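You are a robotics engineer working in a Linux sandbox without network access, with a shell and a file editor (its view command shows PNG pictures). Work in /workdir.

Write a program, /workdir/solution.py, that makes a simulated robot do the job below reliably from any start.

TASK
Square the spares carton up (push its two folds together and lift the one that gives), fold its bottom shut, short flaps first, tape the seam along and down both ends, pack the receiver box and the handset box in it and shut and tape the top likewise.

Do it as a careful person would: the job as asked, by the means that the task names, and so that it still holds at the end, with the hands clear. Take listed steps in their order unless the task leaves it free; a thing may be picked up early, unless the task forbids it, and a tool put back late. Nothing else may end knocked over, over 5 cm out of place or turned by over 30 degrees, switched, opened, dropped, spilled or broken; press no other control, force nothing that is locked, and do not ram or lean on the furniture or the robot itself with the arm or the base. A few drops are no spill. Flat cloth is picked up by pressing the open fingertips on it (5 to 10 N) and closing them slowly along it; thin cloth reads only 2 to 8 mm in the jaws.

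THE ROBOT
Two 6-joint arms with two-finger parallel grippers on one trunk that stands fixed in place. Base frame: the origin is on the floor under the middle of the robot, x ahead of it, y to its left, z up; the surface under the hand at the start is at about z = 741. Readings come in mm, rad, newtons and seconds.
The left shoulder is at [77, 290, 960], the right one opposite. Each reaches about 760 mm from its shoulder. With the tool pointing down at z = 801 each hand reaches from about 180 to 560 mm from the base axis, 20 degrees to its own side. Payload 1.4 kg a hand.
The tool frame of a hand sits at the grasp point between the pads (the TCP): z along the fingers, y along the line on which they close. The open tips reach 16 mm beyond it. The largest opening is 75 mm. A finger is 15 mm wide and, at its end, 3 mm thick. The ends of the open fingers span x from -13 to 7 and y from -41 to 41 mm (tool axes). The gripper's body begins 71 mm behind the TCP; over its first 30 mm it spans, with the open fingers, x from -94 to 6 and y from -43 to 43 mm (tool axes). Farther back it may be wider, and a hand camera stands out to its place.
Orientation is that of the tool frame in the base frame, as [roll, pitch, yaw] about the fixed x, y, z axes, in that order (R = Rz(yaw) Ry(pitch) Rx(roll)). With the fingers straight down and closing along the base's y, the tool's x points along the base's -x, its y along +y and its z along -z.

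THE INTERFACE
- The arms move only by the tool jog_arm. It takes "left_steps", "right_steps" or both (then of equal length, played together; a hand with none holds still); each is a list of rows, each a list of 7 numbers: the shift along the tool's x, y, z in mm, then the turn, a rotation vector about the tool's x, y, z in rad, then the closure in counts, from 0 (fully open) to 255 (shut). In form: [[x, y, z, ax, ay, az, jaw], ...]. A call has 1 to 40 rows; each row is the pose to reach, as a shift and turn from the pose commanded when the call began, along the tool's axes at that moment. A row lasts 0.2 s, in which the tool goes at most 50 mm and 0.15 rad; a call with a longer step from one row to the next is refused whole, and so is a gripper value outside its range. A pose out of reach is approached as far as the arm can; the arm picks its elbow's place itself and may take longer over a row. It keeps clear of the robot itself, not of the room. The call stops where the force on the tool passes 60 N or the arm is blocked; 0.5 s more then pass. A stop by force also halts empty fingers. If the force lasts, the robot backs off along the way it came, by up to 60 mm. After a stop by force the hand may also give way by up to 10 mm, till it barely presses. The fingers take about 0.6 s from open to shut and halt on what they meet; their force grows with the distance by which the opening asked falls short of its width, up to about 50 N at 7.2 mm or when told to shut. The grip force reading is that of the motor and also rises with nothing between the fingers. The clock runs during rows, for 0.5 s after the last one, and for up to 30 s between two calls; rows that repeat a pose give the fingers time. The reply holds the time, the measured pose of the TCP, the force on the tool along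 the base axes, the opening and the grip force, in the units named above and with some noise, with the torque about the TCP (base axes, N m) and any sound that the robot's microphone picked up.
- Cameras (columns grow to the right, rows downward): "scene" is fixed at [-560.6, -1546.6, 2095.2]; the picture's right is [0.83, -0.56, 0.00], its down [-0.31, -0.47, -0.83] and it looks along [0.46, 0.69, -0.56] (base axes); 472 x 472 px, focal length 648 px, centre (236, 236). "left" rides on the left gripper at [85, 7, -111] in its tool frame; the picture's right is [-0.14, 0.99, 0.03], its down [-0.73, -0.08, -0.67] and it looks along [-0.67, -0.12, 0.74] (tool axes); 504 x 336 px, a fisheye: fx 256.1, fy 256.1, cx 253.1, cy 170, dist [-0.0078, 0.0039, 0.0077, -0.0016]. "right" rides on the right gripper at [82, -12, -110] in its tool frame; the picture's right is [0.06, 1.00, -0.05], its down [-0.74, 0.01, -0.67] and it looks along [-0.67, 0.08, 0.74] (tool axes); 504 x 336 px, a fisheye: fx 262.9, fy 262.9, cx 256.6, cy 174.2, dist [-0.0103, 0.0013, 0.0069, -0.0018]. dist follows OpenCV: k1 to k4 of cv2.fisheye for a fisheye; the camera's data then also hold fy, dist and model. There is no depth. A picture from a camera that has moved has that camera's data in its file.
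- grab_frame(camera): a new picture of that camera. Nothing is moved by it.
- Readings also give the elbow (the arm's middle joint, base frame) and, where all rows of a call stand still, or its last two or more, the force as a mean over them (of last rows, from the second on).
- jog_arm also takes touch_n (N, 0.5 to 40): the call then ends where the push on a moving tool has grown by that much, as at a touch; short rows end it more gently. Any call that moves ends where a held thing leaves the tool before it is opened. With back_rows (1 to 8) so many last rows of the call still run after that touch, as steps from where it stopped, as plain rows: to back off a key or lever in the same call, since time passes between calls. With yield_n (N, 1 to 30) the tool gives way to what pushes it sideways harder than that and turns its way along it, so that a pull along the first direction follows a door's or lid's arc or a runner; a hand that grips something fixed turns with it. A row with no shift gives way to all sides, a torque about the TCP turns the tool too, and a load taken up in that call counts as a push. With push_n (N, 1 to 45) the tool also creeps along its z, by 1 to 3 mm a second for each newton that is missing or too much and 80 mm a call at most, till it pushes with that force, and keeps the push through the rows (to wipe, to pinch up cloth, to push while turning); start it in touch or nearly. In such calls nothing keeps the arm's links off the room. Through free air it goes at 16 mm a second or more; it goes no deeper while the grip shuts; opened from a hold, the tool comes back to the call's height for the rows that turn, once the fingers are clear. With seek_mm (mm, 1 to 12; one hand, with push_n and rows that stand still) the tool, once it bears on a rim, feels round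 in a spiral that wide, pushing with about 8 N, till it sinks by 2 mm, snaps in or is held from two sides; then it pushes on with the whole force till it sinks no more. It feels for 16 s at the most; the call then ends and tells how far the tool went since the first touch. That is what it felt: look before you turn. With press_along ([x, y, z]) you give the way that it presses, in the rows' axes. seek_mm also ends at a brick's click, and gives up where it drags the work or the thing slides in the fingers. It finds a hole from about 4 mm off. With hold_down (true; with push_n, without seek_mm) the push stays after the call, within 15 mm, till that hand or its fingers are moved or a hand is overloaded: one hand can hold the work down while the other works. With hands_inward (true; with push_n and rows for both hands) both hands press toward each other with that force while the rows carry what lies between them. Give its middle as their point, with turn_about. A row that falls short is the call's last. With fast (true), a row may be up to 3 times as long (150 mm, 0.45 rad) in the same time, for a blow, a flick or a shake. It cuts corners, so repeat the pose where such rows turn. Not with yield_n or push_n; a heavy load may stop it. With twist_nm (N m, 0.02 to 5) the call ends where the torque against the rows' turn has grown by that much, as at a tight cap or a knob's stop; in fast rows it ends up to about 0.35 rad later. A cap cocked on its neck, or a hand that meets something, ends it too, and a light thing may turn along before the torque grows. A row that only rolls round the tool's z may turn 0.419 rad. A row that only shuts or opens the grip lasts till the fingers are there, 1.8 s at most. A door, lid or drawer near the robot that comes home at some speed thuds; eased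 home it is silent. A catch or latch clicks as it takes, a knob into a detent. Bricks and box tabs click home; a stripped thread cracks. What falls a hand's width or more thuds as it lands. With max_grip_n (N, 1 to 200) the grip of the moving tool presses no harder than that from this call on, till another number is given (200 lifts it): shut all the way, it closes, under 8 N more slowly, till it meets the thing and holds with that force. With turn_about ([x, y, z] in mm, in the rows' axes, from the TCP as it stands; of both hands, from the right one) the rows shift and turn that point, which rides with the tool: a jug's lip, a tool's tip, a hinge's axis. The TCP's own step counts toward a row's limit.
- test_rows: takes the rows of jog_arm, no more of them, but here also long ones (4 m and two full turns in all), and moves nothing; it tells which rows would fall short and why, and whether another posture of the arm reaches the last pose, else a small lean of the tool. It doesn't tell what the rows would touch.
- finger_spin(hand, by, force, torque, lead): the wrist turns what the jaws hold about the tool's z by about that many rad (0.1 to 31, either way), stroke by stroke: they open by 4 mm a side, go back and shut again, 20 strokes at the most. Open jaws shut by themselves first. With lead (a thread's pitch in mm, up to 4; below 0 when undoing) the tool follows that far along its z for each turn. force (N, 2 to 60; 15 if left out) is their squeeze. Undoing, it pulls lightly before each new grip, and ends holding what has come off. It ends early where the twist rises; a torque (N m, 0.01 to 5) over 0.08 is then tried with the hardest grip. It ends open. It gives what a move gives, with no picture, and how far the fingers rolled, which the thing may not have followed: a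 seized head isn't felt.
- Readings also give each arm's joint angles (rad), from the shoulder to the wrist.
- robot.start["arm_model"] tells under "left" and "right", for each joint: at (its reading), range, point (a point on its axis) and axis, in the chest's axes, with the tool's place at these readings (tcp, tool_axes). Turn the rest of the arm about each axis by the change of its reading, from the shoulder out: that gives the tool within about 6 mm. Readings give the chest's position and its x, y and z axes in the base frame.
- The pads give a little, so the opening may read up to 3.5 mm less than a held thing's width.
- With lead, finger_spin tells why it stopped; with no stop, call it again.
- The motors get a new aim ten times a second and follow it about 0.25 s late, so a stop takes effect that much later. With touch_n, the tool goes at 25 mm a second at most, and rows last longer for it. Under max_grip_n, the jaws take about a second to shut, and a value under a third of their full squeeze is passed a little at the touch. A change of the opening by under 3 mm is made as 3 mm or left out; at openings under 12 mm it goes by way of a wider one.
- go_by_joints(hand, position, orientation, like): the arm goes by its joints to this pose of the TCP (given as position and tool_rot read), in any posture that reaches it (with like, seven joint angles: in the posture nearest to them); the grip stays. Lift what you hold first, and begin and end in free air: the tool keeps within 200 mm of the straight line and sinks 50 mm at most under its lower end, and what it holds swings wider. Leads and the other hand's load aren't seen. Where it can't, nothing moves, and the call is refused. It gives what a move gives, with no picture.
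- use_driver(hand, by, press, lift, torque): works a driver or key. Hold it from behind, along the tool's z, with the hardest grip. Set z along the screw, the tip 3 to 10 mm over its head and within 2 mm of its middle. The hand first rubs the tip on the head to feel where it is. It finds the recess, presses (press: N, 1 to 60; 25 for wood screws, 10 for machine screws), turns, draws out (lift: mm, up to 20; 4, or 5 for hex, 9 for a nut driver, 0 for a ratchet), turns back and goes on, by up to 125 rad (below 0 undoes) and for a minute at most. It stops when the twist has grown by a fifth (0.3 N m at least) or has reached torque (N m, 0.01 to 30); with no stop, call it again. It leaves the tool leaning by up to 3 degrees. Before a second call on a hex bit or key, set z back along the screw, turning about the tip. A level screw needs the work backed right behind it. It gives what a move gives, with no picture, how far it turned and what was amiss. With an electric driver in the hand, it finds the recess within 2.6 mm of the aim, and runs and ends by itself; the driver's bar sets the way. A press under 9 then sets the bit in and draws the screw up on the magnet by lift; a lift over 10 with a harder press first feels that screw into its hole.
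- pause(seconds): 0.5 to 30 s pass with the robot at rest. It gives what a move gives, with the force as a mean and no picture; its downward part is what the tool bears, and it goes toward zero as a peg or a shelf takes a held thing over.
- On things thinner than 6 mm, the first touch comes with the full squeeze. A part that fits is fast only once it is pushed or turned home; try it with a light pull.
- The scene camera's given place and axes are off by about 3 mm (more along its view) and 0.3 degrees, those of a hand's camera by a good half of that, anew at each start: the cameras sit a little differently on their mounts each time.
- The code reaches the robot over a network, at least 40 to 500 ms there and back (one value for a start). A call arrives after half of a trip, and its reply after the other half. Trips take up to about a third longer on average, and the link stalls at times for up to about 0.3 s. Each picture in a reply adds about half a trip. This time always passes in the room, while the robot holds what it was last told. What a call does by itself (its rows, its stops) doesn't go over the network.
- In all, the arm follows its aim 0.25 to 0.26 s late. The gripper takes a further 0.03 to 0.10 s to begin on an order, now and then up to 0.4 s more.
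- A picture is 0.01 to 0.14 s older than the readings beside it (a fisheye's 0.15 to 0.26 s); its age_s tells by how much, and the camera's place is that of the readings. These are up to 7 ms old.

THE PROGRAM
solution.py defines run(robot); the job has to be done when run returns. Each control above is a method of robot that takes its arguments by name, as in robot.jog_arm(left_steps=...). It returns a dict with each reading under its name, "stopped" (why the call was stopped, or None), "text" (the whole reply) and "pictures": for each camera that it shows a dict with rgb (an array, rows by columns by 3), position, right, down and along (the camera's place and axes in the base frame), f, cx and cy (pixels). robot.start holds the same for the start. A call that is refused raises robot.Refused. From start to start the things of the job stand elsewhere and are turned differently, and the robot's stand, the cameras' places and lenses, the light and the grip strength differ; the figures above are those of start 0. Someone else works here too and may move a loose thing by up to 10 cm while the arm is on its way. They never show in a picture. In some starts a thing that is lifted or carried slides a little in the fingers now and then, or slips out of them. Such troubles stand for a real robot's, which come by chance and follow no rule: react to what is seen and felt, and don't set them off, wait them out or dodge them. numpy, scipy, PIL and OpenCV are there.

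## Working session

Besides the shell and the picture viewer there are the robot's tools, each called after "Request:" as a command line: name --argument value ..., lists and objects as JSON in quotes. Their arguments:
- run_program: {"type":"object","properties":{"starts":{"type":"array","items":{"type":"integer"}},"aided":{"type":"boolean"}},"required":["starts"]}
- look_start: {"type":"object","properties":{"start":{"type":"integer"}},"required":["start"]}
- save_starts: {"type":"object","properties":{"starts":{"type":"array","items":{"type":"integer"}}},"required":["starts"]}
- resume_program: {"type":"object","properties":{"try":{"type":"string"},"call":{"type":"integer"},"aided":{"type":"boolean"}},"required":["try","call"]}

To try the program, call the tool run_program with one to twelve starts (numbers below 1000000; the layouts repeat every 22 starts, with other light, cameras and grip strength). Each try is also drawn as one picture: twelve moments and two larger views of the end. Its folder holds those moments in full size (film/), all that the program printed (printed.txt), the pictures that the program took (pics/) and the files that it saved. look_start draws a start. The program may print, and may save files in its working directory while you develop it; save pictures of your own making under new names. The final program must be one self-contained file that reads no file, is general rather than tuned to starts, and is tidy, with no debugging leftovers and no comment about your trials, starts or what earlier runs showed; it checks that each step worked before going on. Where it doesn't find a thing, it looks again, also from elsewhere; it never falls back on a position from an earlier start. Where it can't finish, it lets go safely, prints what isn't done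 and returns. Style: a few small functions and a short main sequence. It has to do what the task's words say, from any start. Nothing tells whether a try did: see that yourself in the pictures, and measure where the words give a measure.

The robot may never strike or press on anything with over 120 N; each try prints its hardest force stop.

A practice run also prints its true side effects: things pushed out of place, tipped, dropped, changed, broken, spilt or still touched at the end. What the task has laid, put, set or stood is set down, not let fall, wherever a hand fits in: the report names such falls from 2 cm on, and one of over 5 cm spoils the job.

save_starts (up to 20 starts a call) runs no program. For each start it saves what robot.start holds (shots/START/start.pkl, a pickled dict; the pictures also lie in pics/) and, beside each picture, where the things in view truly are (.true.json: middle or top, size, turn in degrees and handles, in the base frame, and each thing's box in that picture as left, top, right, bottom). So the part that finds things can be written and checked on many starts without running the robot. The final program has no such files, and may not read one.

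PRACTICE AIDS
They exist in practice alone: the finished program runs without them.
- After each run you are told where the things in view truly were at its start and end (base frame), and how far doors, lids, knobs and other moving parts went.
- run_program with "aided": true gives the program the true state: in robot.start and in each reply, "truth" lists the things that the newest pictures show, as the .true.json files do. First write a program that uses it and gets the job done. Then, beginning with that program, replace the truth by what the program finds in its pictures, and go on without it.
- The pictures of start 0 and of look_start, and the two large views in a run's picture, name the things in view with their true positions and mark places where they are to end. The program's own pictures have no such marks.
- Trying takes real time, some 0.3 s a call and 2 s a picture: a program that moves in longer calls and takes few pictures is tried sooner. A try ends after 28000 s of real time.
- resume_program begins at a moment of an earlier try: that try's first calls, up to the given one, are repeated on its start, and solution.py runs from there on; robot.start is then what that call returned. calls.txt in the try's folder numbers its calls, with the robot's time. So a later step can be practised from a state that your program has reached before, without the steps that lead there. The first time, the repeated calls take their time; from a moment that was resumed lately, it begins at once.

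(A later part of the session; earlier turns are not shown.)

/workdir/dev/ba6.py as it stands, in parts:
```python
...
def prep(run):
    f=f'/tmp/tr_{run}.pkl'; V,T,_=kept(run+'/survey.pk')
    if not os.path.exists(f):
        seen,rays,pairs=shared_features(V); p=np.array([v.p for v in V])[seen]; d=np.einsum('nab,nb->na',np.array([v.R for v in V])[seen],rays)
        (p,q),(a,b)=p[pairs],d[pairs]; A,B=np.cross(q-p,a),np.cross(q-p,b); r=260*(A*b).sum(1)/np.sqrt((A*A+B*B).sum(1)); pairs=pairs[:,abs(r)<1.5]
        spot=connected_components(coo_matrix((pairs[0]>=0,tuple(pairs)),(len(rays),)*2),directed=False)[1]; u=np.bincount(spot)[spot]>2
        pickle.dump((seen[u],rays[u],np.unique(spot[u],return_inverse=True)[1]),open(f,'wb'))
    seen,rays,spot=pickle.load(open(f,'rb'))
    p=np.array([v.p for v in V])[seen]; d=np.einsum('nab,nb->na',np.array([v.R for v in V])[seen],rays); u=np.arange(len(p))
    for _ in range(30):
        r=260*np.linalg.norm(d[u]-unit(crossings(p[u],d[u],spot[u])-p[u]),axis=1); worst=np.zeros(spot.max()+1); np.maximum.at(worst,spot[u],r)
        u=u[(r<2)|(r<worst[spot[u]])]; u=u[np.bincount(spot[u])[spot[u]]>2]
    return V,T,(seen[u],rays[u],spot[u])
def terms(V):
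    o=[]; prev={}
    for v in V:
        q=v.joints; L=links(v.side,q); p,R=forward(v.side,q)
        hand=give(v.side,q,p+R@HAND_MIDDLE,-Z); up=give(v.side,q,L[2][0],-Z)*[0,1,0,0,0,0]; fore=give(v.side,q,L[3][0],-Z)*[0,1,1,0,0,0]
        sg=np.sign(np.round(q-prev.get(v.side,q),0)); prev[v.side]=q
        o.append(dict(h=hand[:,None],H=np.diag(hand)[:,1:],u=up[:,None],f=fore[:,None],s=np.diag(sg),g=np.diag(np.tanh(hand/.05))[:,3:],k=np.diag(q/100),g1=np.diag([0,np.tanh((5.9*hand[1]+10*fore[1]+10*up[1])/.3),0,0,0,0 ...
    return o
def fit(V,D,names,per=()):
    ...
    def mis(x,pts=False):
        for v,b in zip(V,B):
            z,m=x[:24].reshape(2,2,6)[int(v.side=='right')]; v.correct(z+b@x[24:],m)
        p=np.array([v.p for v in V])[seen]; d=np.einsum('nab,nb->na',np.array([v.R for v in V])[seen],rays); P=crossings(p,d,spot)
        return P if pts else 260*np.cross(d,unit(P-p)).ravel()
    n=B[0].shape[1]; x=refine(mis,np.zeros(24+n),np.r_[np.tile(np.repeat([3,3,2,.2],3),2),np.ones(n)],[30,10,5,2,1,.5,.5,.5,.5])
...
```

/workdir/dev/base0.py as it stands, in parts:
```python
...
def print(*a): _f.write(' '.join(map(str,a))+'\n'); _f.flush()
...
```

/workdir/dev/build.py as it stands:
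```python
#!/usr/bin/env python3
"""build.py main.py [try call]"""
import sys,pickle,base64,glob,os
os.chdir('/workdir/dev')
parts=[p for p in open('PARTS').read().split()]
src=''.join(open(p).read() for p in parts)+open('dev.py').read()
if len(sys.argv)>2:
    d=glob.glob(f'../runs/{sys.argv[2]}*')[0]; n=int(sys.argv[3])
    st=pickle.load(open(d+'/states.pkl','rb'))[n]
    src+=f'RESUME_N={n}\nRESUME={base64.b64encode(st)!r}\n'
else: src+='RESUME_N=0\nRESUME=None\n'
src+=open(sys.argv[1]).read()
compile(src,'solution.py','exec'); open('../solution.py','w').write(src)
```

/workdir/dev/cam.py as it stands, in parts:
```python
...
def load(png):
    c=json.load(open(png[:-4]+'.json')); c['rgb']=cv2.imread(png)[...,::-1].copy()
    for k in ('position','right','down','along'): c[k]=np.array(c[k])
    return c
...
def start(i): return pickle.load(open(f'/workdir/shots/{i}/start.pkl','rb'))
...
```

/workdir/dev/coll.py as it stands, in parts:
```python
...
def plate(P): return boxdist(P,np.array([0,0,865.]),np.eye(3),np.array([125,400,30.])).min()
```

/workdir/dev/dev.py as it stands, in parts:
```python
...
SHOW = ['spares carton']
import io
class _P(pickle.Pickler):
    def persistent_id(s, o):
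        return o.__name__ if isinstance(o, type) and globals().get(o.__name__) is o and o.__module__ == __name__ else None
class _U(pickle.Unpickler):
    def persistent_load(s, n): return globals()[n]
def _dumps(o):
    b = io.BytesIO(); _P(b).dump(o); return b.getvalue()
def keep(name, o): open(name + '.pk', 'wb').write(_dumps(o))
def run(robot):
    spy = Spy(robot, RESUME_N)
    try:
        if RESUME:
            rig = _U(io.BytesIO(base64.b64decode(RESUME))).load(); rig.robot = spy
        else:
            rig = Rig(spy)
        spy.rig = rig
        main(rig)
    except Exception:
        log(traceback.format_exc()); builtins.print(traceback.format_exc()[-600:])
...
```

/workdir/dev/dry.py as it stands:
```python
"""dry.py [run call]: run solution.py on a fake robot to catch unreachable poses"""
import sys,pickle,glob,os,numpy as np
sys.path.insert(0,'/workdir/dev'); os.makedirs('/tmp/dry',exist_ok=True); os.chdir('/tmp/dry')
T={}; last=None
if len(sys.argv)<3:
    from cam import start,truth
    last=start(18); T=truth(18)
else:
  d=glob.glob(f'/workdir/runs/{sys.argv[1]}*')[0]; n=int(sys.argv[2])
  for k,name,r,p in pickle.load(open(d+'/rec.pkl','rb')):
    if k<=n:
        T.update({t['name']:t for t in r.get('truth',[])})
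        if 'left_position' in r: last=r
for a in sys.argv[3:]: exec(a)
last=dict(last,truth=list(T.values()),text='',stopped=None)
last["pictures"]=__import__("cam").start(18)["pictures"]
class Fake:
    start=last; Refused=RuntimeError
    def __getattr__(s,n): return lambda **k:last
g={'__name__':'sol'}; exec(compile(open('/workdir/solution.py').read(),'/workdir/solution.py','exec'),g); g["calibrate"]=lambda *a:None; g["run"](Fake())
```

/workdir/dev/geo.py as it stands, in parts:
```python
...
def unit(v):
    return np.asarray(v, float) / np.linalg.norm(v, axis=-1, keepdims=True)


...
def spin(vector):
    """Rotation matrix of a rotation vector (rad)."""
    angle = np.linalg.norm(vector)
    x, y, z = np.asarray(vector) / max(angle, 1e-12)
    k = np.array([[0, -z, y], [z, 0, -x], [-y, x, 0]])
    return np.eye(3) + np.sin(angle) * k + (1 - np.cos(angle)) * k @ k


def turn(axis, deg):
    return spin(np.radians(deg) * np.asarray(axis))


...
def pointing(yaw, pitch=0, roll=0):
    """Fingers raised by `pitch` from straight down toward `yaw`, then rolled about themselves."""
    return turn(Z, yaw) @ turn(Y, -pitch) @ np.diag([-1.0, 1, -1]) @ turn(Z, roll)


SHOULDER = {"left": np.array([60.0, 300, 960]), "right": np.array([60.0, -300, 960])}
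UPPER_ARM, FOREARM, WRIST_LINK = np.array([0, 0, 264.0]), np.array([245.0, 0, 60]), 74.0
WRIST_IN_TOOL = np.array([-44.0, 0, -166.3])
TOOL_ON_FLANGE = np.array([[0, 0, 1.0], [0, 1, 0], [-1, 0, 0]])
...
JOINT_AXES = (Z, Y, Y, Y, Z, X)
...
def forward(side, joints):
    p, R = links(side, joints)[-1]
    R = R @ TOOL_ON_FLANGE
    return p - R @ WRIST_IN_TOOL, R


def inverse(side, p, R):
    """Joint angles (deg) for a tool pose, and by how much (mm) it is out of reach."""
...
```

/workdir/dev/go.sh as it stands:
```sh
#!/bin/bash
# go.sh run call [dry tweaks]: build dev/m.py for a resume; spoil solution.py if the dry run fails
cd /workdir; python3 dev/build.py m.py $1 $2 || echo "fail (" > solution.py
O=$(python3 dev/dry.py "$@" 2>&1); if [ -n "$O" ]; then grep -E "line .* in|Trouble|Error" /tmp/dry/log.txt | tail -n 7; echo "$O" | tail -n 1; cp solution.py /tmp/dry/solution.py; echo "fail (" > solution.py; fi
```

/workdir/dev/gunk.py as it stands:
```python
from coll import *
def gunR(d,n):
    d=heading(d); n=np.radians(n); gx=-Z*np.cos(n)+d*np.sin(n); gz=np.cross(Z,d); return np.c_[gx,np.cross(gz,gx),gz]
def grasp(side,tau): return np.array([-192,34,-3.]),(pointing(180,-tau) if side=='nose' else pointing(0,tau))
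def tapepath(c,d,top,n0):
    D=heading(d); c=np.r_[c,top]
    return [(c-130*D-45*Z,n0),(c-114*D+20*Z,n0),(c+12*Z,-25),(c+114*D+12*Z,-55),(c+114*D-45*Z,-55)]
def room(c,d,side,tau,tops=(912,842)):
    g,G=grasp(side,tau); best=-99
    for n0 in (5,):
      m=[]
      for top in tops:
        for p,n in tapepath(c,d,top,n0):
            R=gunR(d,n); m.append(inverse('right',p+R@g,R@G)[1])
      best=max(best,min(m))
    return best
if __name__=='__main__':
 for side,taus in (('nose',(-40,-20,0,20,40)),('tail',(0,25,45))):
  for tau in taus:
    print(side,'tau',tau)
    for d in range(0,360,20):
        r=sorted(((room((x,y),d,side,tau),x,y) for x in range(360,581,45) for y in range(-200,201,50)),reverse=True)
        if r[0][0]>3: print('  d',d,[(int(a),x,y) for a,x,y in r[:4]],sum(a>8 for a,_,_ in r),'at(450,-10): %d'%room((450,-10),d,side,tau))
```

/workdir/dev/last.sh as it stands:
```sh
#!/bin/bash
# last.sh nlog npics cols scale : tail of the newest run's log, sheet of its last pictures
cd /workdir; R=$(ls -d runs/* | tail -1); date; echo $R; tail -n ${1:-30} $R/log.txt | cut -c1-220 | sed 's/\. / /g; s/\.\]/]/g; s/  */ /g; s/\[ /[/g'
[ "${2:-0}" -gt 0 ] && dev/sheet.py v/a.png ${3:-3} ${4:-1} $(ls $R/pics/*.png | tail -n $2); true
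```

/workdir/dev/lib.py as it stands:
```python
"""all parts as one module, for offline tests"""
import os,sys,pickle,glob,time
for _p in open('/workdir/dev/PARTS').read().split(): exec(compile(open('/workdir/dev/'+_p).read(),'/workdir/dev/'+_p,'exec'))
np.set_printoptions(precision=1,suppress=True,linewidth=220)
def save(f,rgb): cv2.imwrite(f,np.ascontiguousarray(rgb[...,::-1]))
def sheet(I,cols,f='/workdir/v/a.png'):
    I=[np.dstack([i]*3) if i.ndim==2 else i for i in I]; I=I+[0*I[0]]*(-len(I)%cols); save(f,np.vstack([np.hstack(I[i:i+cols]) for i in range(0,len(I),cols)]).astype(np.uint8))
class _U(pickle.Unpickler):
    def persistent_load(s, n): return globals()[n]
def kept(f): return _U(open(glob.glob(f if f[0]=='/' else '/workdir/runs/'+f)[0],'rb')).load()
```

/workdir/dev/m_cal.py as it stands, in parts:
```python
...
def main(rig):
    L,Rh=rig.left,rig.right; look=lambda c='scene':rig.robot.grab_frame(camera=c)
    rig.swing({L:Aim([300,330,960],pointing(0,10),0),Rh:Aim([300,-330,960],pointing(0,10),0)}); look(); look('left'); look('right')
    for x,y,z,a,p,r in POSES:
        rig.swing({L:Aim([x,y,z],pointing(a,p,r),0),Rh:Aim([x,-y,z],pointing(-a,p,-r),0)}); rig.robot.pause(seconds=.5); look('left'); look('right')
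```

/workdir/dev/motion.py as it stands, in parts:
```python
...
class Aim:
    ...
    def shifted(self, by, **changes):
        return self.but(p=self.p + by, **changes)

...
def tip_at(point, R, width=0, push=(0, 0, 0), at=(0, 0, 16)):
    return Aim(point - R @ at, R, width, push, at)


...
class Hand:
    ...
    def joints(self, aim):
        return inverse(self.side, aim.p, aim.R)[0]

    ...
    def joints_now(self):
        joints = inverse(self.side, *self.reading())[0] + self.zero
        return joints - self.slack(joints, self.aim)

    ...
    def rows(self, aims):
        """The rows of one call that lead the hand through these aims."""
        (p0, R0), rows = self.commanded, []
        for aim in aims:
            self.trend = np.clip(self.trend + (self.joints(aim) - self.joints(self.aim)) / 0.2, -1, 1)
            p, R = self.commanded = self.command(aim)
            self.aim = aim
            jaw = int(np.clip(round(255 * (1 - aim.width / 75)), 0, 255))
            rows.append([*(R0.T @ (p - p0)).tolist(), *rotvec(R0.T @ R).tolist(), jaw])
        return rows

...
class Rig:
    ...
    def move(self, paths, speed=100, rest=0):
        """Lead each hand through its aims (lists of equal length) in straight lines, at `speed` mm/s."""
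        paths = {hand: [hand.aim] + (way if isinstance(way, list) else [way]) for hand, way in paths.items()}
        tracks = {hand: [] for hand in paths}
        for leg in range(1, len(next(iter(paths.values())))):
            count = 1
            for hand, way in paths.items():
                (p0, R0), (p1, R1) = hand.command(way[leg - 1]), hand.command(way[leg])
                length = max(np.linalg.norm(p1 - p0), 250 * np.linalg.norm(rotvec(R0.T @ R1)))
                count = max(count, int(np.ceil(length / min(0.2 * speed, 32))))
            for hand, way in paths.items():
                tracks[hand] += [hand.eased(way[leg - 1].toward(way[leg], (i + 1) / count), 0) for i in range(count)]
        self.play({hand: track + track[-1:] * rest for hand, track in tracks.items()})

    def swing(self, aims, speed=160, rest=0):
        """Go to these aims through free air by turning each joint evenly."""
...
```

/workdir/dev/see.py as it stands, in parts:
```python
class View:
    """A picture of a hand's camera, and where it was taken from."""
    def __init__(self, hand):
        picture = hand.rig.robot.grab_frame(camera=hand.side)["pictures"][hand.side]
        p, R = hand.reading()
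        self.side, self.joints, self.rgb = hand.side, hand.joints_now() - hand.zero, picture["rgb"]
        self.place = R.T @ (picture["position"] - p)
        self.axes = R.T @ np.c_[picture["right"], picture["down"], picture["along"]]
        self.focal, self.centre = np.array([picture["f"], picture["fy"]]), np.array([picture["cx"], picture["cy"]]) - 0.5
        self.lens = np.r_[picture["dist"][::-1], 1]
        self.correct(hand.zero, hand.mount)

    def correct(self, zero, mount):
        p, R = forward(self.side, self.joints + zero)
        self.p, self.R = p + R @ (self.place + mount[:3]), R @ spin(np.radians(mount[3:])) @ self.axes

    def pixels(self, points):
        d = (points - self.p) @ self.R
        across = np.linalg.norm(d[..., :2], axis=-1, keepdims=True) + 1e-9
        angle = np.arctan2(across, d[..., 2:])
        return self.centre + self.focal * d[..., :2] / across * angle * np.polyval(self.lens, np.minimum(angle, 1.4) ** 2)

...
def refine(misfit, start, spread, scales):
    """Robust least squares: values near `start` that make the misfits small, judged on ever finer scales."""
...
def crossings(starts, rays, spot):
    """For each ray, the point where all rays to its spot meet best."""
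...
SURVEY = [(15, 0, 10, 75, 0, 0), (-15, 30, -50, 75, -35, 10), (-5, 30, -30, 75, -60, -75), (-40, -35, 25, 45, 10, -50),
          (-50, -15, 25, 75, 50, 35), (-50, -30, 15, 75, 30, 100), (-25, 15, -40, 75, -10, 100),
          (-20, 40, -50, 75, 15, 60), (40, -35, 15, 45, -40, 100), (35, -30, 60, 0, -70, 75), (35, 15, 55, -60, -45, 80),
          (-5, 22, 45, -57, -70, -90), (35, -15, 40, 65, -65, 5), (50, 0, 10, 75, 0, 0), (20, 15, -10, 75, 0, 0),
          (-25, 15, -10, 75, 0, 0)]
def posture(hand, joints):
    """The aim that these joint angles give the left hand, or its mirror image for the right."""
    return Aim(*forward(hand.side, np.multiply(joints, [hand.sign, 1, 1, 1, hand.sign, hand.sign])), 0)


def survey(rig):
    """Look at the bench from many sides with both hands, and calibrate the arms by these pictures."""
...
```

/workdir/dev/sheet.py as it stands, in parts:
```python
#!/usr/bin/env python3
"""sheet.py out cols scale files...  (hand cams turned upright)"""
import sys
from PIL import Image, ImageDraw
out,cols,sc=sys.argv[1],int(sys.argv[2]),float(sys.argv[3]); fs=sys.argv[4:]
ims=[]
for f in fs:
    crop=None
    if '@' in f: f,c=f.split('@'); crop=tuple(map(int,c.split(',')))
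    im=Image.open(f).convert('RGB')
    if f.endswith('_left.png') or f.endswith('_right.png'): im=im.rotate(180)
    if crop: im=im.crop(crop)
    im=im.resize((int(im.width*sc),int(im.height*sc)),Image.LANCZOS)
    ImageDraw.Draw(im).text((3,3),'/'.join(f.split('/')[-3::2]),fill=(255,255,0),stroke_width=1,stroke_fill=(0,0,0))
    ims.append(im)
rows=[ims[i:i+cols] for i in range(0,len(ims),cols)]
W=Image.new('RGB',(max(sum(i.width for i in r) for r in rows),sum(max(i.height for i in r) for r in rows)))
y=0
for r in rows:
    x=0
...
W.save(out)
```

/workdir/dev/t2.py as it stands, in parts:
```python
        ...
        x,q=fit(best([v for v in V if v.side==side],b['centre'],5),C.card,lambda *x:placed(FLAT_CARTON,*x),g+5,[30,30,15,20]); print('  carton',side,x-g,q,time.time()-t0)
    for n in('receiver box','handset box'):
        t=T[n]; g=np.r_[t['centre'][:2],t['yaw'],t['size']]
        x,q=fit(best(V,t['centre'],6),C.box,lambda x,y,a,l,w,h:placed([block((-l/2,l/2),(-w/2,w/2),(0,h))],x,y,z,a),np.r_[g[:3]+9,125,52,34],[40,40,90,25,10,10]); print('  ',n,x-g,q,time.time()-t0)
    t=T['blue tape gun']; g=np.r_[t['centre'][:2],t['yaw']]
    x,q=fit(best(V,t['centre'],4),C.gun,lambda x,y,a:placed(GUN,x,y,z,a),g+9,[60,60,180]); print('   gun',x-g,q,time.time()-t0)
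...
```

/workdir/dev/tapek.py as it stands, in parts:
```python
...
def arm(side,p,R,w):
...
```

```bash
cd /workdir/dev && cat > t3.py <<'EOF'
from lib import *
import cam
np.set_printoptions(precision=2)
for run in sorted(glob.glob('../runs/056*')):
    R=[r for n,name,r,p in pickle.load(open(run+'/rec.pkl','rb')) if 'left_position' in r]
    for side,s in(('left',-1),('right',1)):
        Q=np.array([np.degrees(r[side+'_joint angles'])[[0,1,3,4,5,6]]-[0,0,90,0,90,0] for r in R]); q=np.array([inverse(side,np.array(r[side+'_position']),Rotation.from_euler('xyz',r[side+'_tool_rot']).as_matrix())[0] for r in R])
        sg=np.sign((Q*q).sum(0)); print(run,side,sg,(Q*sg-q).mean(0),(Q*sg-q).std(0))
for i in (2,5):
  for side in('left','right'):
    m=cam.start(i)['arm_model'][side]; print(i,side,str(m)[:900] if side=='left' else str(m)[:200])
EOF
python3 t3.py
```

```text
../runs/056_start13 left [-1.  1.  1.  1.  1. -1.] [-0.01 -0.    0.01 -0.02  0.01 -0.01] [0.04 0.06 0.1  0.11 0.05 0.07]
../runs/056_start13 right [ 1.  1.  1.  1. -1.  1.] [ 0.02 -0.02  0.   -0.02 -0.01  0.03] [0.04 0.04 0.06 0.07 0.07 0.05]
../runs/056_start19 left [-1.  1.  1.  1.  1. -1.] [ 0.    0.01 -0.02  0.01 -0.01 -0.01] [0.05 0.05 0.07 0.13 0.05 0.07]
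../runs/056_start19 right [ 1.  1.  1.  1. -1.  1.] [-0.02  0.03 -0.02  0.05  0.01 -0.03] [0.04 0.06 0.09 0.14 0.05 0.08]
../runs/056_start2 left [-1.  1.  1.  1.  1. -1.] [-0.   -0.01 -0.    0.02  0.    0.03] [0.06 0.07 0.07 0.06 0.08 0.06]
../runs/056_start2 right [ 1.  1.  1.  1. -1.  1.] [-0.01 -0.    0.01 -0.01  0.01 -0.  ] [0.05 0.07 0.09 0.11 0.04 0.08]
../runs/056_start5 left [-1.  1.  1.  1.  1. -1.] [ 0.01 -0.01  0.01 -0.02  0.02 -0.01] [0.05 0.06 0.1  0.07 0.05 0.07]
../runs/056_start5 right [ 1.  1.  1.  1. -1.  1.] [-0.    0.02 -0.04  0.   -0.01 -0.02] [0.04 0.07 0.1  0.11 0.08 0.08]
2 left {'at': [-0.54926, 0.09739, 0.0, 1.65806, 1.38248, 1.58179, -0.54734], 'range': [[-2.58309, 3.01942], [-1.53589, 2.05949], [0.0, 0.0], [0.03491, 3.05433], [-1.53589, 1.53589], [0.03491, 3.10669], [-2.05949, 2.05949]], 'point': [[60.0, 300.0, -40.9], [77.1, 310.4, 0.0], [77.1, 310.4, 0.0], [99.0, 323.8, 262.8], [313.8, 455.3, 276.8], [347.7, 476.1, 202.9], [313.9, 455.8, 167.5]], 'axis': [[0.0, 0.0, -1.0], [-0.522, 0.853, 0.0], [0.0, 0.0, 0.0], [-0.522, 0.853, 0.0], [-0.522, 0.853, 0.0], [0.853, 0.522, 0.0037], [0.0026, -0.0114, 0.9999]], 'slides': [False, False, False, False, False, False, False], 'tcp': [269.6, 457.3, 36.6], 'tool_axes': [[-1.0, -0.0018, 0.0026], [-0.0018, 0.9999, 0.0114], [-0.0026, 0.0114, -0.9999]]}
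2 right {'at': [-0.65223, 0.41539, 0.0, 1.44059, 1.27496, 1.58092, -0.64961], 'range': [[-2.58309, 3.01942], [-1.53589, 2.05949], [0.0, 0.0], [0.03491, 3.05433], [-1.53589, 1.53589], [0.03491, 3.10669], [-2.0
5 left {'at': [-0.37123, 0.44593, 0.0, 1.39382, 1.28997, 1.57935, -0.36931], 'range': [[-2.58309, 3.01942], [-1.53589, 2.05949], [0.0, 0.0], [0.03491, 3.05433], [-1.53589, 1.53589], [0.03491, 3.10669], [-2.05949, 2.05949]], 'point': [[60.0, 300.0, -40.9], [78.6, 307.2, 0.0], [78.6, 307.2, 0.0], [184.7, 348.5, 238.2], [419.7, 440.0, 231.0], [457.3, 454.7, 157.5], [420.8, 440.8, 121.7]], 'axis': [[0.0, 0.0, -1.0], [-0.3628, 0.9319, 0.0], [0.0, 0.0, 0.0], [-0.3628, 0.9319, 0.0], [-0.3628, 0.9319, 0.0], [0.9318, 0.3627, 0.0121], [-0.0081, -0.0124, 0.9999]], 'slides': [False, False, False, False, False, False, False], 'tcp': [377.9, 442.3, -9.7], 'tool_axes': [[-1.0, -0.0019, -0.0082], [-0.002, 0.9999, 0.0123], [0.0081, 0.0124, -0.9999]]}
5 right {'at': [0.17942, 0.09442, 0.0, 1.63537, 1.39975, 1.56469, 0.18151], 'range': [[-2.58309, 3.01942], [-1.53589, 2.05949], [0.0, 0.0], [0.03491, 3.05433], [-1.53589, 1.53589], [0.03491, 3.10669], [-2.059
```

```bash
cd /workdir/dev && cat > ba7.py <<'EOF'
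from ba6 import *
S8=np.array(list(itertools.product((-.5,.5),repeat=3)))
def chain(side,q,e):
    offs=(e[:3],20*X,UPPER_ARM+e[5]*Z,FOREARM+e[6]*X,(WRIST_LINK+e[7])*X,0*X); p,R=SHOULDER[side],spin(np.radians([e[3],e[4],0]))
    for o,a,t in zip(offs,JOINT_AXES,q): p,R=p+R@o,R@turn(a,t)
    R=R@TOOL_ON_FLANGE; return p-R@WRIST_IN_TOOL,R
for run in sys.argv[1:]:
    V,T,(seen,rays,spot)=prep(run); tm=terms(V); side=np.array([v.side=='right' for v in V]).astype(int)
    TR=[r['truth'] for n,name,r,p in pickle.load(open(f'../runs/{run}/rec.pkl','rb')) if name=='grab_frame']
    obs=[(v,np.array(t['centre'])+(S8*t['size'])@turn(Z,-t['yaw']),np.array(t['box'])) for v,ts in zip(V,TR) for t in ts if t['name'] in('receiver box','handset box','blue tape gun') and 'box' in t]
    if not obs: print(TR[0][0]); break
    for name,sig,sag in(('joints',[.001]*8,.001),('+sag',[.001]*8,1),('+shift',[9,9,9]+[.001]*5,1),('+tilt',[9,9,9,1,1]+[.001]*3,1),('+len',[9,9,9,1,1,5,5,5],1)):
        def mis(x):
            for k,v in enumerate(V):
                z,m=x[:24].reshape(2,2,6)[side[k]]; p,R=chain(v.side,v.joints+z+x[40]*tm[k]['h'][:,0]+x[41]*tm[k]['f'][:,0],x[24:40].reshape(2,8)[side[k]])
                v.p,v.R=p+R@(v.place+m[:3]),R@spin(np.radians(m[3:]))@v.axes
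            p=np.array([v.p for v in V])[seen]; d=np.einsum('nab,nb->na',np.array([v.R for v in V])[seen],rays); P=crossings(p,d,spot)
            o=[(lambda u:np.r_[u.min(0),u.max(0)]+.5-b)(v.pixels(c)) for v,c,b in obs]
            return np.r_[260*np.cross(d,unit(P-p)).ravel(),np.ravel(o)]
        x=refine(mis,np.zeros(42),np.r_[np.tile(np.repeat([3,3,2,.2],3),2),sig,sig,sag,sag],[30,10,5,5,2,2,1,1,.5,.5]); r=mis(x); n=4*len(obs)
        print(run,name,'%.3f'%np.log1p((r[:-n]/.5)**2).mean(),'box %.2f'%np.median(abs(r[-n:])),x[40:],'\n    ',x[:9],x[24:32],'\n    ',x[12:21],x[32:40])
EOF
python3 ba7.py 056_start2 056_start5
```

```text
{'name': 'receiver box', 'centre': [329.0, 79.0, 753.0], 'size': [115.0, 54.0, 36.0], 'yaw': 125.0, 'tilt': 0, 'foot_top_z': [735.0, 771.0]}
```

```bash
cd /workdir/dev && python3 - <<'EOF'
s=open('ba7.py').read()
i=s.index('    TR=');j=s.index('    for name,sig')
s=s[:i]+s[j:]
s=s.replace("def mis(x):","def mis(x,pts=0):").replace("            o=[(lambda u:np.r_[u.min(0),u.max(0)]+.5-b)(v.pixels(c)) for v,c,b in obs]\n","").replace("return np.r_[260*np.cross(d,unit(P-p)).ravel(),np.ravel(o)]","return P if pts else 260*np.cross(d,unit(P-p)).ravel()")
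s=s.replace("; n=4*len(obs)","; P=mis(x,1); dz=np.array([np.median(P[np.linalg.norm(P-c,axis=1)<rad,2])-c[2] for c,rad in [(np.add(T['spares carton back wall']['centre'],2*Z),90)]+[(np.r_[T[n]['centre'][:2],T[n]['foot_top_z'][1]],50) for n in('receiver box','handset box')]])").replace("r[:-n]","r").replace("'box %.2f'%np.median(abs(r[-n:]))","dz")
s=s.replace("('+sag',[.001]*8,1),","('shift',[9,9,9]+[.001]*5,.001),").replace("'\\n    ',x[:9],x[24:32],'\\n    ',x[12:21],x[32:40]","'\\n    ',x[:9].round(1),x[24:32].round(1),x[12:21].round(1),x[32:40].round(1)")
open('ba7.py','w').write(s)
EOF
python3 ba7.py 056_start2 056_start5 056_start13 056_start19
```

```text
056_start2 joints 0.424 [ -6.27  -6.32 -10.01] [-0.  0.] 
     [ 0.9  1.2 -0.6  1.3  1.1  1.2  0.1  0.2  0.5] [-0. -0. -0.  0. -0.  0. -0.  0.] [ 1.4  0.8 -0.2 -2.2 -0.9 -0.8  3.8 -0.8 -4.4] [ 0.  0.  0.  0.  0. -0. -0.  0.]
056_start2 shift 0.424 [ -6.17  -6.27 -10.07] [-0.  0.] 
     [ 1.2  1.1 -0.6  1.4  1.1  1.2  0.1  0.2  0.5] [-1.5 -0.2 -0.8  0.  -0.   0.  -0.   0. ] [ 1.7  0.8 -0.1 -2.3 -0.9 -0.8  3.8 -0.8 -4.4] [ 1.5  0.2  0.8 -0.   0.  -0.   0.   0. ]
056_start2 +shift 0.398 [-4.1  -4.32 -8.02] [0.06 1.38] 
     [ 0.9  0.4 -0.5  1.4  1.   1.2 -0.2  0.1  0.1] [ 0.1 -0.9 -1.   0.  -0.  -0.  -0.   0. ] [ 1.5  0.2  0.1 -2.3 -0.9 -0.8  3.5 -0.9 -5. ] [-0.1  0.9  1.  -0.   0.  -0.   0.   0. ]
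056_start2 +tilt 0.390 [-1.04 -1.05 -1.78] [0.05 1.36] 
     [ 0.8  0.5 -0.5  1.4  1.   1.2 -0.5  0.1 -0.1] [ 0.5 -1.3 -2.1  0.1 -0.9 -0.   0.   0. ] [ 1.3  0.1  0.  -2.3 -0.8 -0.8  3.8 -0.8 -4.8] [-0.5  1.3  2.1  0.  -0.5 -0.  -0.   0. ]
056_start2 +len 0.371 [-4.83 -5.03 -6.19] [0.14 1.14] 
     [ 0.5  0.5 -0.5  1.6  1.   1.1  1.6 -0.1  0.6] [ 1.5  2.3 -2.4 -0.  -1.   2.6  3.8  3. ] [ 1.1  0.1 -0.  -2.2 -0.8 -0.7  5.4 -0.8 -4.1] [-1.5 -2.3  2.4 -0.1 -0.6  2.1  3.1  2. ]
056_start5 joints 0.434 [ -7.56  -6.42 -19.02] [0. 0.] 
     [-0.7  1.4 -0.8  3.   0.9  2.5  0.5 -1.3  0.9] [ 0.  0.  0. -0. -0.  0. -0.  0.] [-0.9  0.9  0.6  3.3  0.4 -1.1  1.5 -1.  -1.6] [-0. -0. -0. -0.  0. -0. -0.  0.]
056_start5 shift 0.413 [ -9.14  -7.41 -18.22] [0. 0.] 
     [-1.   1.6 -0.5  2.6  0.9  2.5  0.6 -1.8  1. ] [ 0.8  1.3  3.9  0.  -0.   0.  -0.   0. ] [-0.9  0.6  0.5  3.5  0.4 -1.1  2.  -1.  -1.4] [-0.8 -1.3 -3.9 -0.   0.  -0.  -0.   0. ]
056_start5 +shift 0.406 [ -8.1   -6.75 -15.28] [0.14 0.82] 
     [-0.7  1.1 -0.3  2.6  0.9  2.6  0.3 -1.7  1.2] [-0.9  0.5  3.4  0.  -0.  -0.   0.   0. ] [-0.6  0.3  0.7  3.3  0.4 -1.1  1.7 -0.9 -1.5] [ 0.9 -0.5 -3.4 -0.   0.  -0.  -0.   0. ]
056_start5 +tilt 0.391 [ -3.37  -4.   -12.  ] [0.12 0.87] 
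     [-0.3  1.1 -0.4  2.6  0.9  2.5 -0.1 -1.8  1. ] [-3.1 -1.  -1.  -0.2 -0.6 -0.   0.   0. ] [-0.4  0.1  0.6  3.4  0.4 -1.   2.1 -0.8 -1.5] [ 3.1  1.   1.  -0.5 -0.  -0.  -0.   0. ]
056_start5 +len 0.372 [ -4.67  -7.18 -20.28] [0.16 0.56] 
     [-1.   1.1 -0.4  2.7  0.9  2.5  2.1 -1.7  1.5] [-0.5  1.7 -0.6 -0.4 -0.7  2.7  3.9  3.4] [-1.1  0.2  0.5  3.5  0.4 -1.   2.5 -0.8 -1.4] [ 0.5 -1.7  0.6 -0.7 -0.2  0.8  1.2  1.5]
056_start13 joints 0.418 [-6.21 -4.13  1.41] [0. 0.] 
     [ 0.9  2.1 -1.9  0.8 -2.2 -4.9 -1.2  1.9  2. ] [ 0.  0.  0.  0. -0.  0. -0. -0.] [-1.3  1.1 -0.4  0.   2.3  3.8  0.4 -1.1 -1.5] [-0. -0. -0. -0.  0. -0.  0.  0.]
056_start13 shift 0.333 [-9.62 -8.86 -6.44] [0. 0.] 
     [-0.2  2.2 -1.3  0.2 -2.1 -4.9 -0.1  1.3  2.5] [ 3.6  9.   3.6  0.  -0.   0.   0.   0. ] [-1.1  0.8 -0.3 -0.   2.3  3.8  1.2 -0.7 -1. ] [-3.6 -9.  -3.6 -0.   0.  -0.   0.   0. ]
056_start13 +shift 0.328 [-9.2  -8.66 -6.04] [0.13 0.62] 
     [-0.2  1.9 -1.3  0.2 -2.2 -4.9 -0.1  1.7  2.8] [ 3.9  8.5  3.6  0.  -0.   0.   0.   0. ] [-1.1  0.5 -0.1 -0.1  2.3  3.8  1.  -0.7 -1.1] [-4.  -8.5 -3.6 -0.   0.  -0.   0.   0. ]
056_start13 +tilt 0.316 [-5.47 -6.06 -3.93] [0.15 0.81] 
     [ 0.   1.8 -1.3  0.3 -2.2 -4.9 -0.4  1.7  2.7] [ 2.4  6.3 -1.1 -0.  -0.7 -0.   0.   0. ] [-1.2  0.3 -0.1 -0.2  2.3  3.8  1.3 -0.5 -1. ] [-2.4 -6.3  1.  -0.4  0.1 -0.   0.   0. ]
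056_start13 +len 0.300 [-5.78 -7.09 -4.39] [0.23 0.84] 
     [ 0.1  1.5 -1.   0.2 -2.2 -5.  -0.3  1.6  2.2] [ 1.4  4.8 -0.9 -0.2 -0.7 -1.7  0.2  1.7] [-1.1  0.2  0.  -0.1  2.3  3.8  0.7 -0.5 -1.1] [-1.4 -4.8  0.9 -0.6  0.  -2.5 -0.7  0.4]
056_start19 joints 0.363 [ -7.29  -8.8  -15.77] [-0.  0.] 
     [ 1.4  1.2 -0.1  1.  -1.3 -2.3 -0.7 -0.6 -1.9] [ 0.  0.  0.  0. -0. -0. -0.  0.] [ 0.7  1.2 -0.3 -0.6 -0.4  1.  -0.3 -2.5 -2.3] [-0. -0. -0. -0.  0. -0. -0.  0.]
056_start19 shift 0.348 [ -9.18  -9.03 -15.49] [-0.  0.] 
     [ 0.9  1.2  0.1  0.8 -1.3 -2.3 -0.4 -0.7 -1.9] [ 1.9  3.3  0.9  0.  -0.  -0.  -0.   0. ] [ 0.5  1.1 -0.3 -0.7 -0.4  1.1  0.1 -2.5 -2.1] [-1.9 -3.3 -0.9 -0.   0.  -0.  -0.   0. ]
056_start19 +shift 0.317 [ -7.07  -6.81 -13.02] [0.07 1.31] 
     [ 0.4  0.6  0.2  0.9 -1.4 -2.3 -0.8 -0.6 -2.2] [ 4.   2.6  0.7  0.  -0.  -0.   0.   0. ] [ 0.2  0.4 -0.1 -0.7 -0.4  1.  -0.4 -2.5 -2.5] [-4.  -2.6 -0.7 -0.   0.  -0.   0.   0. ]
056_start19 +tilt 0.315 [-2.67 -4.68 -8.46] [0.07 1.3 ] 
     [ 0.5  0.6  0.1  0.9 -1.4 -2.3 -0.9 -0.6 -2.2] [ 3.9  2.2 -1.5 -0.2 -0.7 -0.   0.   0. ] [ 0.2  0.4 -0.1 -0.7 -0.3  1.  -0.2 -2.5 -2.4] [-3.9 -2.2  1.5 -0.3 -0.5 -0.   0.   0. ]
056_start19 +len 0.306 [ -6.37  -8.27 -12.39] [0.14 1.24] 
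     [ 0.5  0.5  0.1  1.1 -1.4 -2.3  0.4 -0.6 -1.6] [ 4.1  5.2 -1.8 -0.2 -0.7  2.1  3.2  2. ] [ 0.1  0.4 -0.1 -0.6 -0.3  1.1  1.3 -2.6 -1.7] [-4.1 -5.2  1.8 -0.3 -0.5  2.5  3.3  2. ]
```

```bash
cd /workdir/dev && python3 - <<'EOF' > m.py
from tapek import *
rng=np.random.default_rng(2); C=[]
CP=np.array([85,0,-111.]); look=np.array([-.5,0,.866])
def ok(q):
    p,R=forward('left',q); A,room=arm('left',p,R,0)
    return p[0]>280 and p[2]<1200 and room>11 and A[:,1].min()>50 and A[:,2].min()>830 and plate(A)>40 and (A[:,0]-.4*(A[:,2]-740)).max()<540
while len(C)<44:
    q=np.round(rng.uniform([-50,-40,-55,-75,-65,-105],[40,70,60,78,65,105])); p,R=forward('left',q)
    if (R@look)@unit([600,-100,780]-p-R@CP)>.87 and ok(q): C.append(q)
O=[]; q=np.array([-25, 15, -10, 75, 0, 0])
while C:
    c=[np.abs(x-q).max()+(0 if all(ok(q+t*(x-q)) for t in(.33,.66)) else 500) for x in C]; i=np.argmin(c)
    if c[i]>500: break
    q=C.pop(i); O.append(q.astype(int).tolist())
print('POSES=',O)
print('''def main(rig):
    views=survey(rig)
    for q in POSES:
        rig.swing({h:posture(h,q) for h in rig.hands},rest=2); views+=[View(h) for h in rig.hands]
    keep('survey',(views,rig.robot.T,None)); out=[]
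    rig.swing({h:posture(h,SURVEY[0]) for h in rig.hands})
    for h,spots in((rig.left,((350,200,0,0),(350,200,-90,50),(600,200,0,30),(450,70,-30,20),(650,60,-30,45))),(rig.right,((290,-460,0,0),(290,-460,60,40),(650,-480,0,30),(550,-750,-40,35),(330,-110,30,10)))):
        for x,y,a,b in spots:
            g=tip_at(np.array([x,y,744.]),pointing(a,b)); rig.swing({h:g.shifted(130*Z)}); rig.move({h:[g.shifted(15*Z),g.shifted(-8*Z,push=-3*Z)]},rest=2)
            out.append((h.side,h.joints_now()-h.zero)); rig.move({h:g.shifted(130*Z)})
        rig.swing({h:posture(h,SURVEY[0])})
    keep('touch',out)
''')
EOF
cd ..; dev/go.sh
```

```text
  File "/workdir/solution.py", line 576, in run
  File "/workdir/solution.py", line 592, in main
  File "/workdir/solution.py", line 267, in swing
  File "/workdir/solution.py", line 251, in move
  File "/workdir/solution.py", line 202, in command
    raise Trouble(f"the {self.side} hand cannot reach {aim.tip.round()} {self.joints(aim).round()}")
sol.Trouble: the right hand cannot reach [ 650. -480.  874.] [-19.  73. -76.  65.   9. -16.]
sol.Trouble: the right hand cannot reach [ 650. -480.  874.] [-19.  73. -76.  65.   9. -16.]
```

Request:
run_program --starts '[13]' --aided true

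```text
start 13: the program crashed; ended at 0 s after 0 calls; force stops 0; side effects: none; picture: runs/057_start13/film.png
truly, at the start (base frame, mm): spares carton middle [424.0, -281.0, 746.0], turned 25.0 degrees; receiver box middle [518.0, -39.0, 761.0], turned 68.0 degrees; spares carton inside top [442.0, -321.0, 817.0], turned 25.0 degrees; handset box middle [356.0, -39.0, 758.0], turned -100.0 degrees; spares carton left wall middle [396.0, -293.0, 752.0], turned to 2.0 degrees (shut 90.0, open 0.0); spares carton left top flap middle [362.0, -218.0, 752.0], turned to 0.0 degrees (shut 90.0, open 0.0); spares carton left bottom flap middle [431.0, -368.0, 752.0], turned to 0.0 degrees (shut 90.0, open 0.0); spares carton front top flap middle [388.0, -202.0, 746.0], turned to 0.0 degrees (shut 90.0, open 0.0); spares carton front bottom flap middle [460.0, -359.0, 746.0], turned to 0.0 degrees (shut 90.0, open 0.0); spares carton back wall middle [551.0, -222.0, 754.0], turned to 178.0 degrees (shut 90.0, open 0.0); spares carton back top flap middle [515.0, -144.0, 754.0], turned to 0.0 degrees (shut 90.0, open 0.0); spares carton back bottom flap middle [587.0, -301.0, 754.0], turned to 0.0 degrees (shut 90.0, open 0.0); spares carton right top flap middle [544.0, -135.0, 748.0], turned to -0.0 degrees (shut 90.0, open 0.0); blue tape gun middle [443.0, -619.0, 773.0], turned 30.0 degrees
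truly, at the end (base frame, mm): spares carton middle [424.0, -281.0, 746.0], turned 25.0 degrees; receiver box middle [518.0, -39.0, 761.0], turned 68.0 degrees; spares carton inside top [442.0, -321.0, 817.0], turned 25.0 degrees; handset box middle [356.0, -39.0, 758.0], turned -100.0 degrees; spares carton left wall middle [396.0, -293.0, 752.0], turned to 2.0 degrees (shut 90.0, open 0.0); spares carton left top flap middle [362.0, -218.0, 752.0], turned to 0.0 degrees (shut 90.0, open 0.0); spares carton left bottom flap middle [431.0, -368.0, 752.0], turned to 0.0 degrees (shut 90.0, open 0.0); spares carton front top flap middle [388.0, -202.0, 746.0], turned to 0.0 degrees (shut 90.0, open 0.0); spares carton front bottom flap middle [460.0, -359.0, 746.0], turned to 0.0 degrees (shut 90.0, open 0.0); spares carton back wall middle [551.0, -222.0, 754.0], turned to 178.0 degrees (shut 90.0, open 0.0); spares carton back top flap middle [515.0, -144.0, 754.0], turned to 0.0 degrees (shut 90.0, open 0.0); spares carton back bottom flap middle [587.0, -301.0, 754.0], turned to 0.0 degrees (shut 90.0, open 0.0); spares carton right top flap middle [544.0, -135.0, 748.0], turned to -0.0 degrees (shut 90.0, open 0.0); blue tape gun middle [443.0, -619.0, 773.0], turned 30.0 degrees
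truly, parts that move: spares carton left wall turns from 90 (shut) to 0 (open) degrees: 2 at the start, 2 to 2 on the way, 2 at the end; spares carton left top flap turns from 90 (shut) to 0 (open) degrees: 0 at the start, 0 to 0 on the way, 0 at the end; spares carton left bottom flap turns from 90 (shut) to 0 (open) degrees: 0 at the start, 0 to 0 on the way, 0 at the end; spares carton front top flap turns from 90 (shut) to 0 (open) degrees: 0 at the start, 0 to 0 on the way, 0 at the end; spares carton front bottom flap turns from 90 (shut) to 0 (open) degrees: 0 at the start, 0 to 0 on the way, 0 at the end; spares carton back wall turns from 90 (shut) to 0 (open) degrees: 178 at the start, 178 to 178 on the way, 178 at the end; spares carton back top flap turns from 90 (shut) to 0 (open) degrees: 0 at the start, 0 to 0 on the way, 0 at the end; spares carton back bottom flap turns from 90 (shut) to 0 (open) degrees: 0 at the start, 0 to 0 on the way, 0 at the end
Traceback (most recent call last):
  File "solution.py", line 1
    fail (
         ^
SyntaxError: '(' was never closed
```

```bash
cd /workdir && dev/last.sh 34 | grep ' 736\]'; cd dev; python3 ba7.py 057_start13
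```

```text
tail: cannot open 'runs/057_start13/log.txt' for reading: No such file or directory
Traceback (most recent call last):
  File "/workdir/dev/ba7.py", line 8, in <module>
    V,T,(seen,rays,spot)=prep(run); tm=terms(V); side=np.array([v.side=='right' for v in V]).astype(int)
                         ~~~~^^^^^
  File "/workdir/dev/ba6.py", line 4, in prep
    f=f'/tmp/tr_{run}.pkl'; V,T,_=kept(run+'/survey.pk')
                                  ~~~~^^^^^^^^^^^^^^^^^^
  File "/workdir/dev/lib.py", line 10, in kept
    def kept(f): return _U(open(glob.glob(f if f[0]=='/' else '/workdir/runs/'+f)[0],'rb')).load()
                                ~~~~~~~~~~~~~~~~~~~~~~~~~~~~~~~~~~~~~~~~~~~~~~~~~^^^
IndexError: list index out of range
```

```bash
cd /workdir; sed -i 's/g.shifted(130\*Z)/h.eased(g.shifted(110*Z))/g; s/g=tip_at(np.array(\[x,y,744.\]),pointing(a,b))/g=h.eased(tip_at(np.array([x,y,744.]),pointing(a,b)))/' dev/m.py; dev/go.sh
```

```text
(no output)
```

Request:
run_program --starts '[13]' --aided true

```text
start 13: the program ran to its end; ended at 212 s after 153 calls; force stops 0; side effects: none; picture: runs/058_start13/film.png
truly, at the start (base frame, mm): spares carton middle [424.0, -281.0, 746.0], turned 25.0 degrees; receiver box middle [518.0, -39.0, 761.0], turned 68.0 degrees; spares carton inside top [442.0, -321.0, 817.0], turned 25.0 degrees; handset box middle [356.0, -39.0, 758.0], turned -100.0 degrees; spares carton left wall middle [396.0, -293.0, 752.0], turned to 2.0 degrees (shut 90.0, open 0.0); spares carton left top flap middle [362.0, -218.0, 752.0], turned to 0.0 degrees (shut 90.0, open 0.0); spares carton left bottom flap middle [431.0, -368.0, 752.0], turned to 0.0 degrees (shut 90.0, open 0.0); spares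 carton front top flap middle [388.0, -202.0, 746.0], turned to 0.0 degrees (shut 90.0, open 0.0); spares carton front bottom flap middle [460.0, -359.0, 746.0], turned to 0.0 degrees (shut 90.0, open 0.0); spares carton back wall middle [551.0, -222.0, 754.0], turned to 178.0 degrees (shut 90.0, open 0.0); spares carton back top flap middle [515.0, -144.0, 754.0], turned to 0.0 degrees (shut 90.0, open 0.0); spares carton back bottom flap middle [587.0, -301.0, 754.0], turned to 0.0 degrees (shut 90.0, open 0.0); spares carton right top flap middle [544.0, -135.0, 748.0], turned to -0.0 degrees (shut 90.0, open 0.0); blue tape gun middle [443.0, -619.0, 773.0], turned 30.0 degrees
truly, at the end (base frame, mm): receiver box middle [518.0, -39.0, 761.0], turned 68.0 degrees; spares carton inside top [442.0, -321.0, 817.0], turned 25.0 degrees; handset box middle [356.0, -39.0, 758.0], turned -100.0 degrees; spares carton left top flap middle [362.0, -218.0, 752.0], turned to 0.0 degrees (shut 90.0, open 0.0); spares carton front top flap middle [388.0, -202.0, 746.0], turned to 0.0 degrees (shut 90.0, open 0.0); spares carton back top flap middle [515.0, -144.0, 754.0], turned to 0.0 degrees (shut 90.0, open 0.0); spares carton left wall middle [396.0, -293.0, 752.0], turned to 2.0 degrees (shut 90.0, open 0.0); spares carton back wall middle [551.0, -222.0, 754.0], turned to 178.0 degrees (shut 90.0, open 0.0)
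truly, parts that move: spares carton left wall turns from 90 (shut) to 0 (open) degrees: 2 at the start, 2 to 2 on the way, 2 at the end; spares carton left top flap turns from 90 (shut) to 0 (open) degrees: 0 at the start, 0 to 0 on the way, 0 at the end; spares carton left bottom flap turns from 90 (shut) to 0 (open) degrees: 0 at the start, 0 to 0 on the way, 0 at the end; spares carton front top flap turns from 90 (shut) to 0 (open) degrees: 0 at the start, 0 to 0 on the way, 0 at the end; spares carton front bottom flap turns from 90 (shut) to 0 (open) degrees: 0 at the start, 0 to 0 on the way, 0 at the end; spares carton back wall turns from 90 (shut) to 0 (open) degrees: 178 at the start, 178 to 178 on the way, 178 at the end; spares carton back top flap turns from 90 (shut) to 0 (open) degrees: 0 at the start, 0 to 0 on the way, 0 at the end; spares carton back bottom flap turns from 90 (shut) to 0 (open) degrees: 0 at the start, 0 to 0 on the way, 0 at the end
track[-1:] * rest for hand, track in tracks.items()})
    ~~~~~~~~~^^^^^^^^^^^^^^^^^^^^^^^^^^^^^^^^^^^^^^^^^^^^^^^^^^^^^^^^^^^^^^^^^^^^^
  File "solution.py", line 238, in play
    self.state = self.robot.jog_arm(**rows)
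                 ~~~~~~~~~~~~~~~~~~^^^^^^^^
  File "solution.py", line 534, in call
    r = getattr(s.r, name)(**kw); s.n += 1
           ~~~~~~~~~~~~^^
Refused: row 1 steps farther than a row can; nothing moved
```

```bash
cd /workdir && dev/last.sh 34 | grep -E ' 736\]|TEXT|Trou'; cd dev; python3 ba7.py 058_start13
```

```text
Traceback (most recent call last):
  File "/workdir/dev/ba7.py", line 8, in <module>
    V,T,(seen,rays,spot)=prep(run); tm=terms(V); side=np.array([v.side=='right' for v in V]).astype(int)
                         ~~~~^^^^^
  File "/workdir/dev/ba6.py", line 4, in prep
    f=f'/tmp/tr_{run}.pkl'; V,T,_=kept(run+'/survey.pk')
                                  ~~~~^^^^^^^^^^^^^^^^^^
  File "/workdir/dev/lib.py", line 10, in kept
    def kept(f): return _U(open(glob.glob(f if f[0]=='/' else '/workdir/runs/'+f)[0],'rb')).load()
                                ~~~~~~~~~~~~~~~~~~~~~~~~~~~~~~~~~~~~~~~~~~~~~~~~~^^^
IndexError: list index out of range
```

```bash
cd /workdir; python3 - <<'EOF'
s=open('dev/motion.py').read()
s=s.replace("self.trend = np.clip(self.trend + (self.joints(aim) - self.joints(self.aim)) / 0.2, -1, 1)","self.trend = (self.trend + (5 * (self.joints(aim) - self.joints(self.aim))).clip(-1, 1)).clip(-1, 1)").replace("250 * np.linalg","280 * np.linalg")
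open('dev/motion.py','w').write(s)
open('dev/lib.py','a').write('''import io
def rundir(run): return sorted(glob.glob(f'/workdir/runs/{run}*'))[0]
def rig_at(run,n,_c={}):
    d=rundir(run)
    if d not in _c: _c[d]=pickle.load(open(d+'/states.pkl','rb'))
    return _U(io.BytesIO(_c[d][n])).load()
def views_of(run):
    """{call: View} with .T (truth so far) and .rig"""
    d=rundir(run); out={}; T={}; files={s:[f for f in sorted(glob.glob(f'{d}/pics/*_{s}.png'),key=lambda f:int(f.split('/')[-1].split('_')[0]))] for s in('left','right')}
    rec=pickle.load(open(d+'/rec.pkl','rb'))
    for s in files: k=sum(s in p for *_,p in rec); files[s]=files[s][len(files[s])-k:]
    for n,name,r,p in rec:
        T={**T,**{t['name']:t for t in r.get('truth',[])}}
        for s in files:
            if s in p:
                p[s]['rgb']=cv2.imread(files[s].pop(0))[...,::-1].copy(); rig=rig_at(run,n)
                rig.robot=type('F',(),dict(grab_frame=lambda self,camera:dict(pictures=p)))(); v=out[n]=View(getattr(rig,s)); v.T=T; rig.robot=None; v.rig=rig
    return out
''')
s=open('dev/ba6.py').read()
s=s.replace("V,T,_=kept(run+'/survey.pk')","V=list(views_of(run).values()); T=V[-1].T; rig=rig_at(run,51); [v.correct(getattr(rig,v.side).zero,getattr(rig,v.side).mount) for v in V]").replace("abs(r)<1.5]","abs(r)<3]").replace("range(30)","range(60)").replace("(r<2)","(r<3.5)").replace("(r<worst[spot[u]])","(r<.8*worst[spot[u]])")
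open('dev/ba6.py','w').write(s)
EOF
cd dev; time python3 ba7.py 058_start13
```

```text
058_start13 joints 0.695 [-5.83 -4.04  0.34] [-0.  0.] 
     [ 1.   1.6 -1.4  0.7 -2.1 -4.7 -0.6  2.5  0.7] [ 0.  0.  0.  0. -0. -0. -0. -0.] [-1.2  1.1 -0.4 -0.1  2.2  3.9  1.6 -0.6 -2.4] [-0. -0. -0. -0.  0. -0.  0.  0.]
058_start13 shift 0.637 [-8.57 -8.42 -5.56] [-0.  0.] 
     [-2.4  1.7 -1.   0.3 -2.1 -4.9  0.5  1.5  1.4] [15.8  8.5  2.8  0.  -0.   0.   0.   0. ] [-3.3  1.  -0.4 -0.1  2.2  3.9  2.  -0.5 -2.1] [-15.9  -8.5  -2.8  -0.    0.   -0.    0.    0. ]
058_start13 +shift 0.632 [-7.7  -7.64 -4.82] [0.04 0.83] 
     [-1.9  1.3 -0.8  0.3 -2.2 -5.   0.1  1.2  1.4] [13.7  8.2  3.1  0.  -0.   0.   0.   0. ] [-2.9  0.6 -0.3 -0.1  2.2  3.9  1.4 -0.4 -2.5] [-13.7  -8.2  -3.1  -0.    0.   -0.    0.    0. ]
058_start13 +tilt 0.606 [15.42 10.67  7.35] [0.03 0.88] 
     [-1.3  1.4 -0.8  0.3 -2.1 -5.  -0.4  1.4  1. ] [ 9.6  6.1 -6.9 -1.1 -2.7 -0.   0.   0. ] [-2.5  0.4 -0.2 -0.1  2.2  3.9  1.7 -0.6 -2.3] [-9.8 -6.1  6.7 -1.5 -1.8 -0.   0.   0. ]
058_start13 +len 0.602 [14.51  9.58  6.32] [0.11 1.08] 
     [-1.5  1.2 -0.8  0.4 -2.1 -5.  -0.2  1.5  0.9] [11.2  6.2 -6.7 -1.1 -2.7 -0.   1.3  1.3] [-2.8  0.2 -0.2  0.   2.3  3.9  1.9 -0.6 -2.2] [-11.3  -6.2   6.5  -1.5  -1.8  -0.3   1.1   0.6]
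real	1m16.064s
user	1m39.016s
sys	0m2.428s
```

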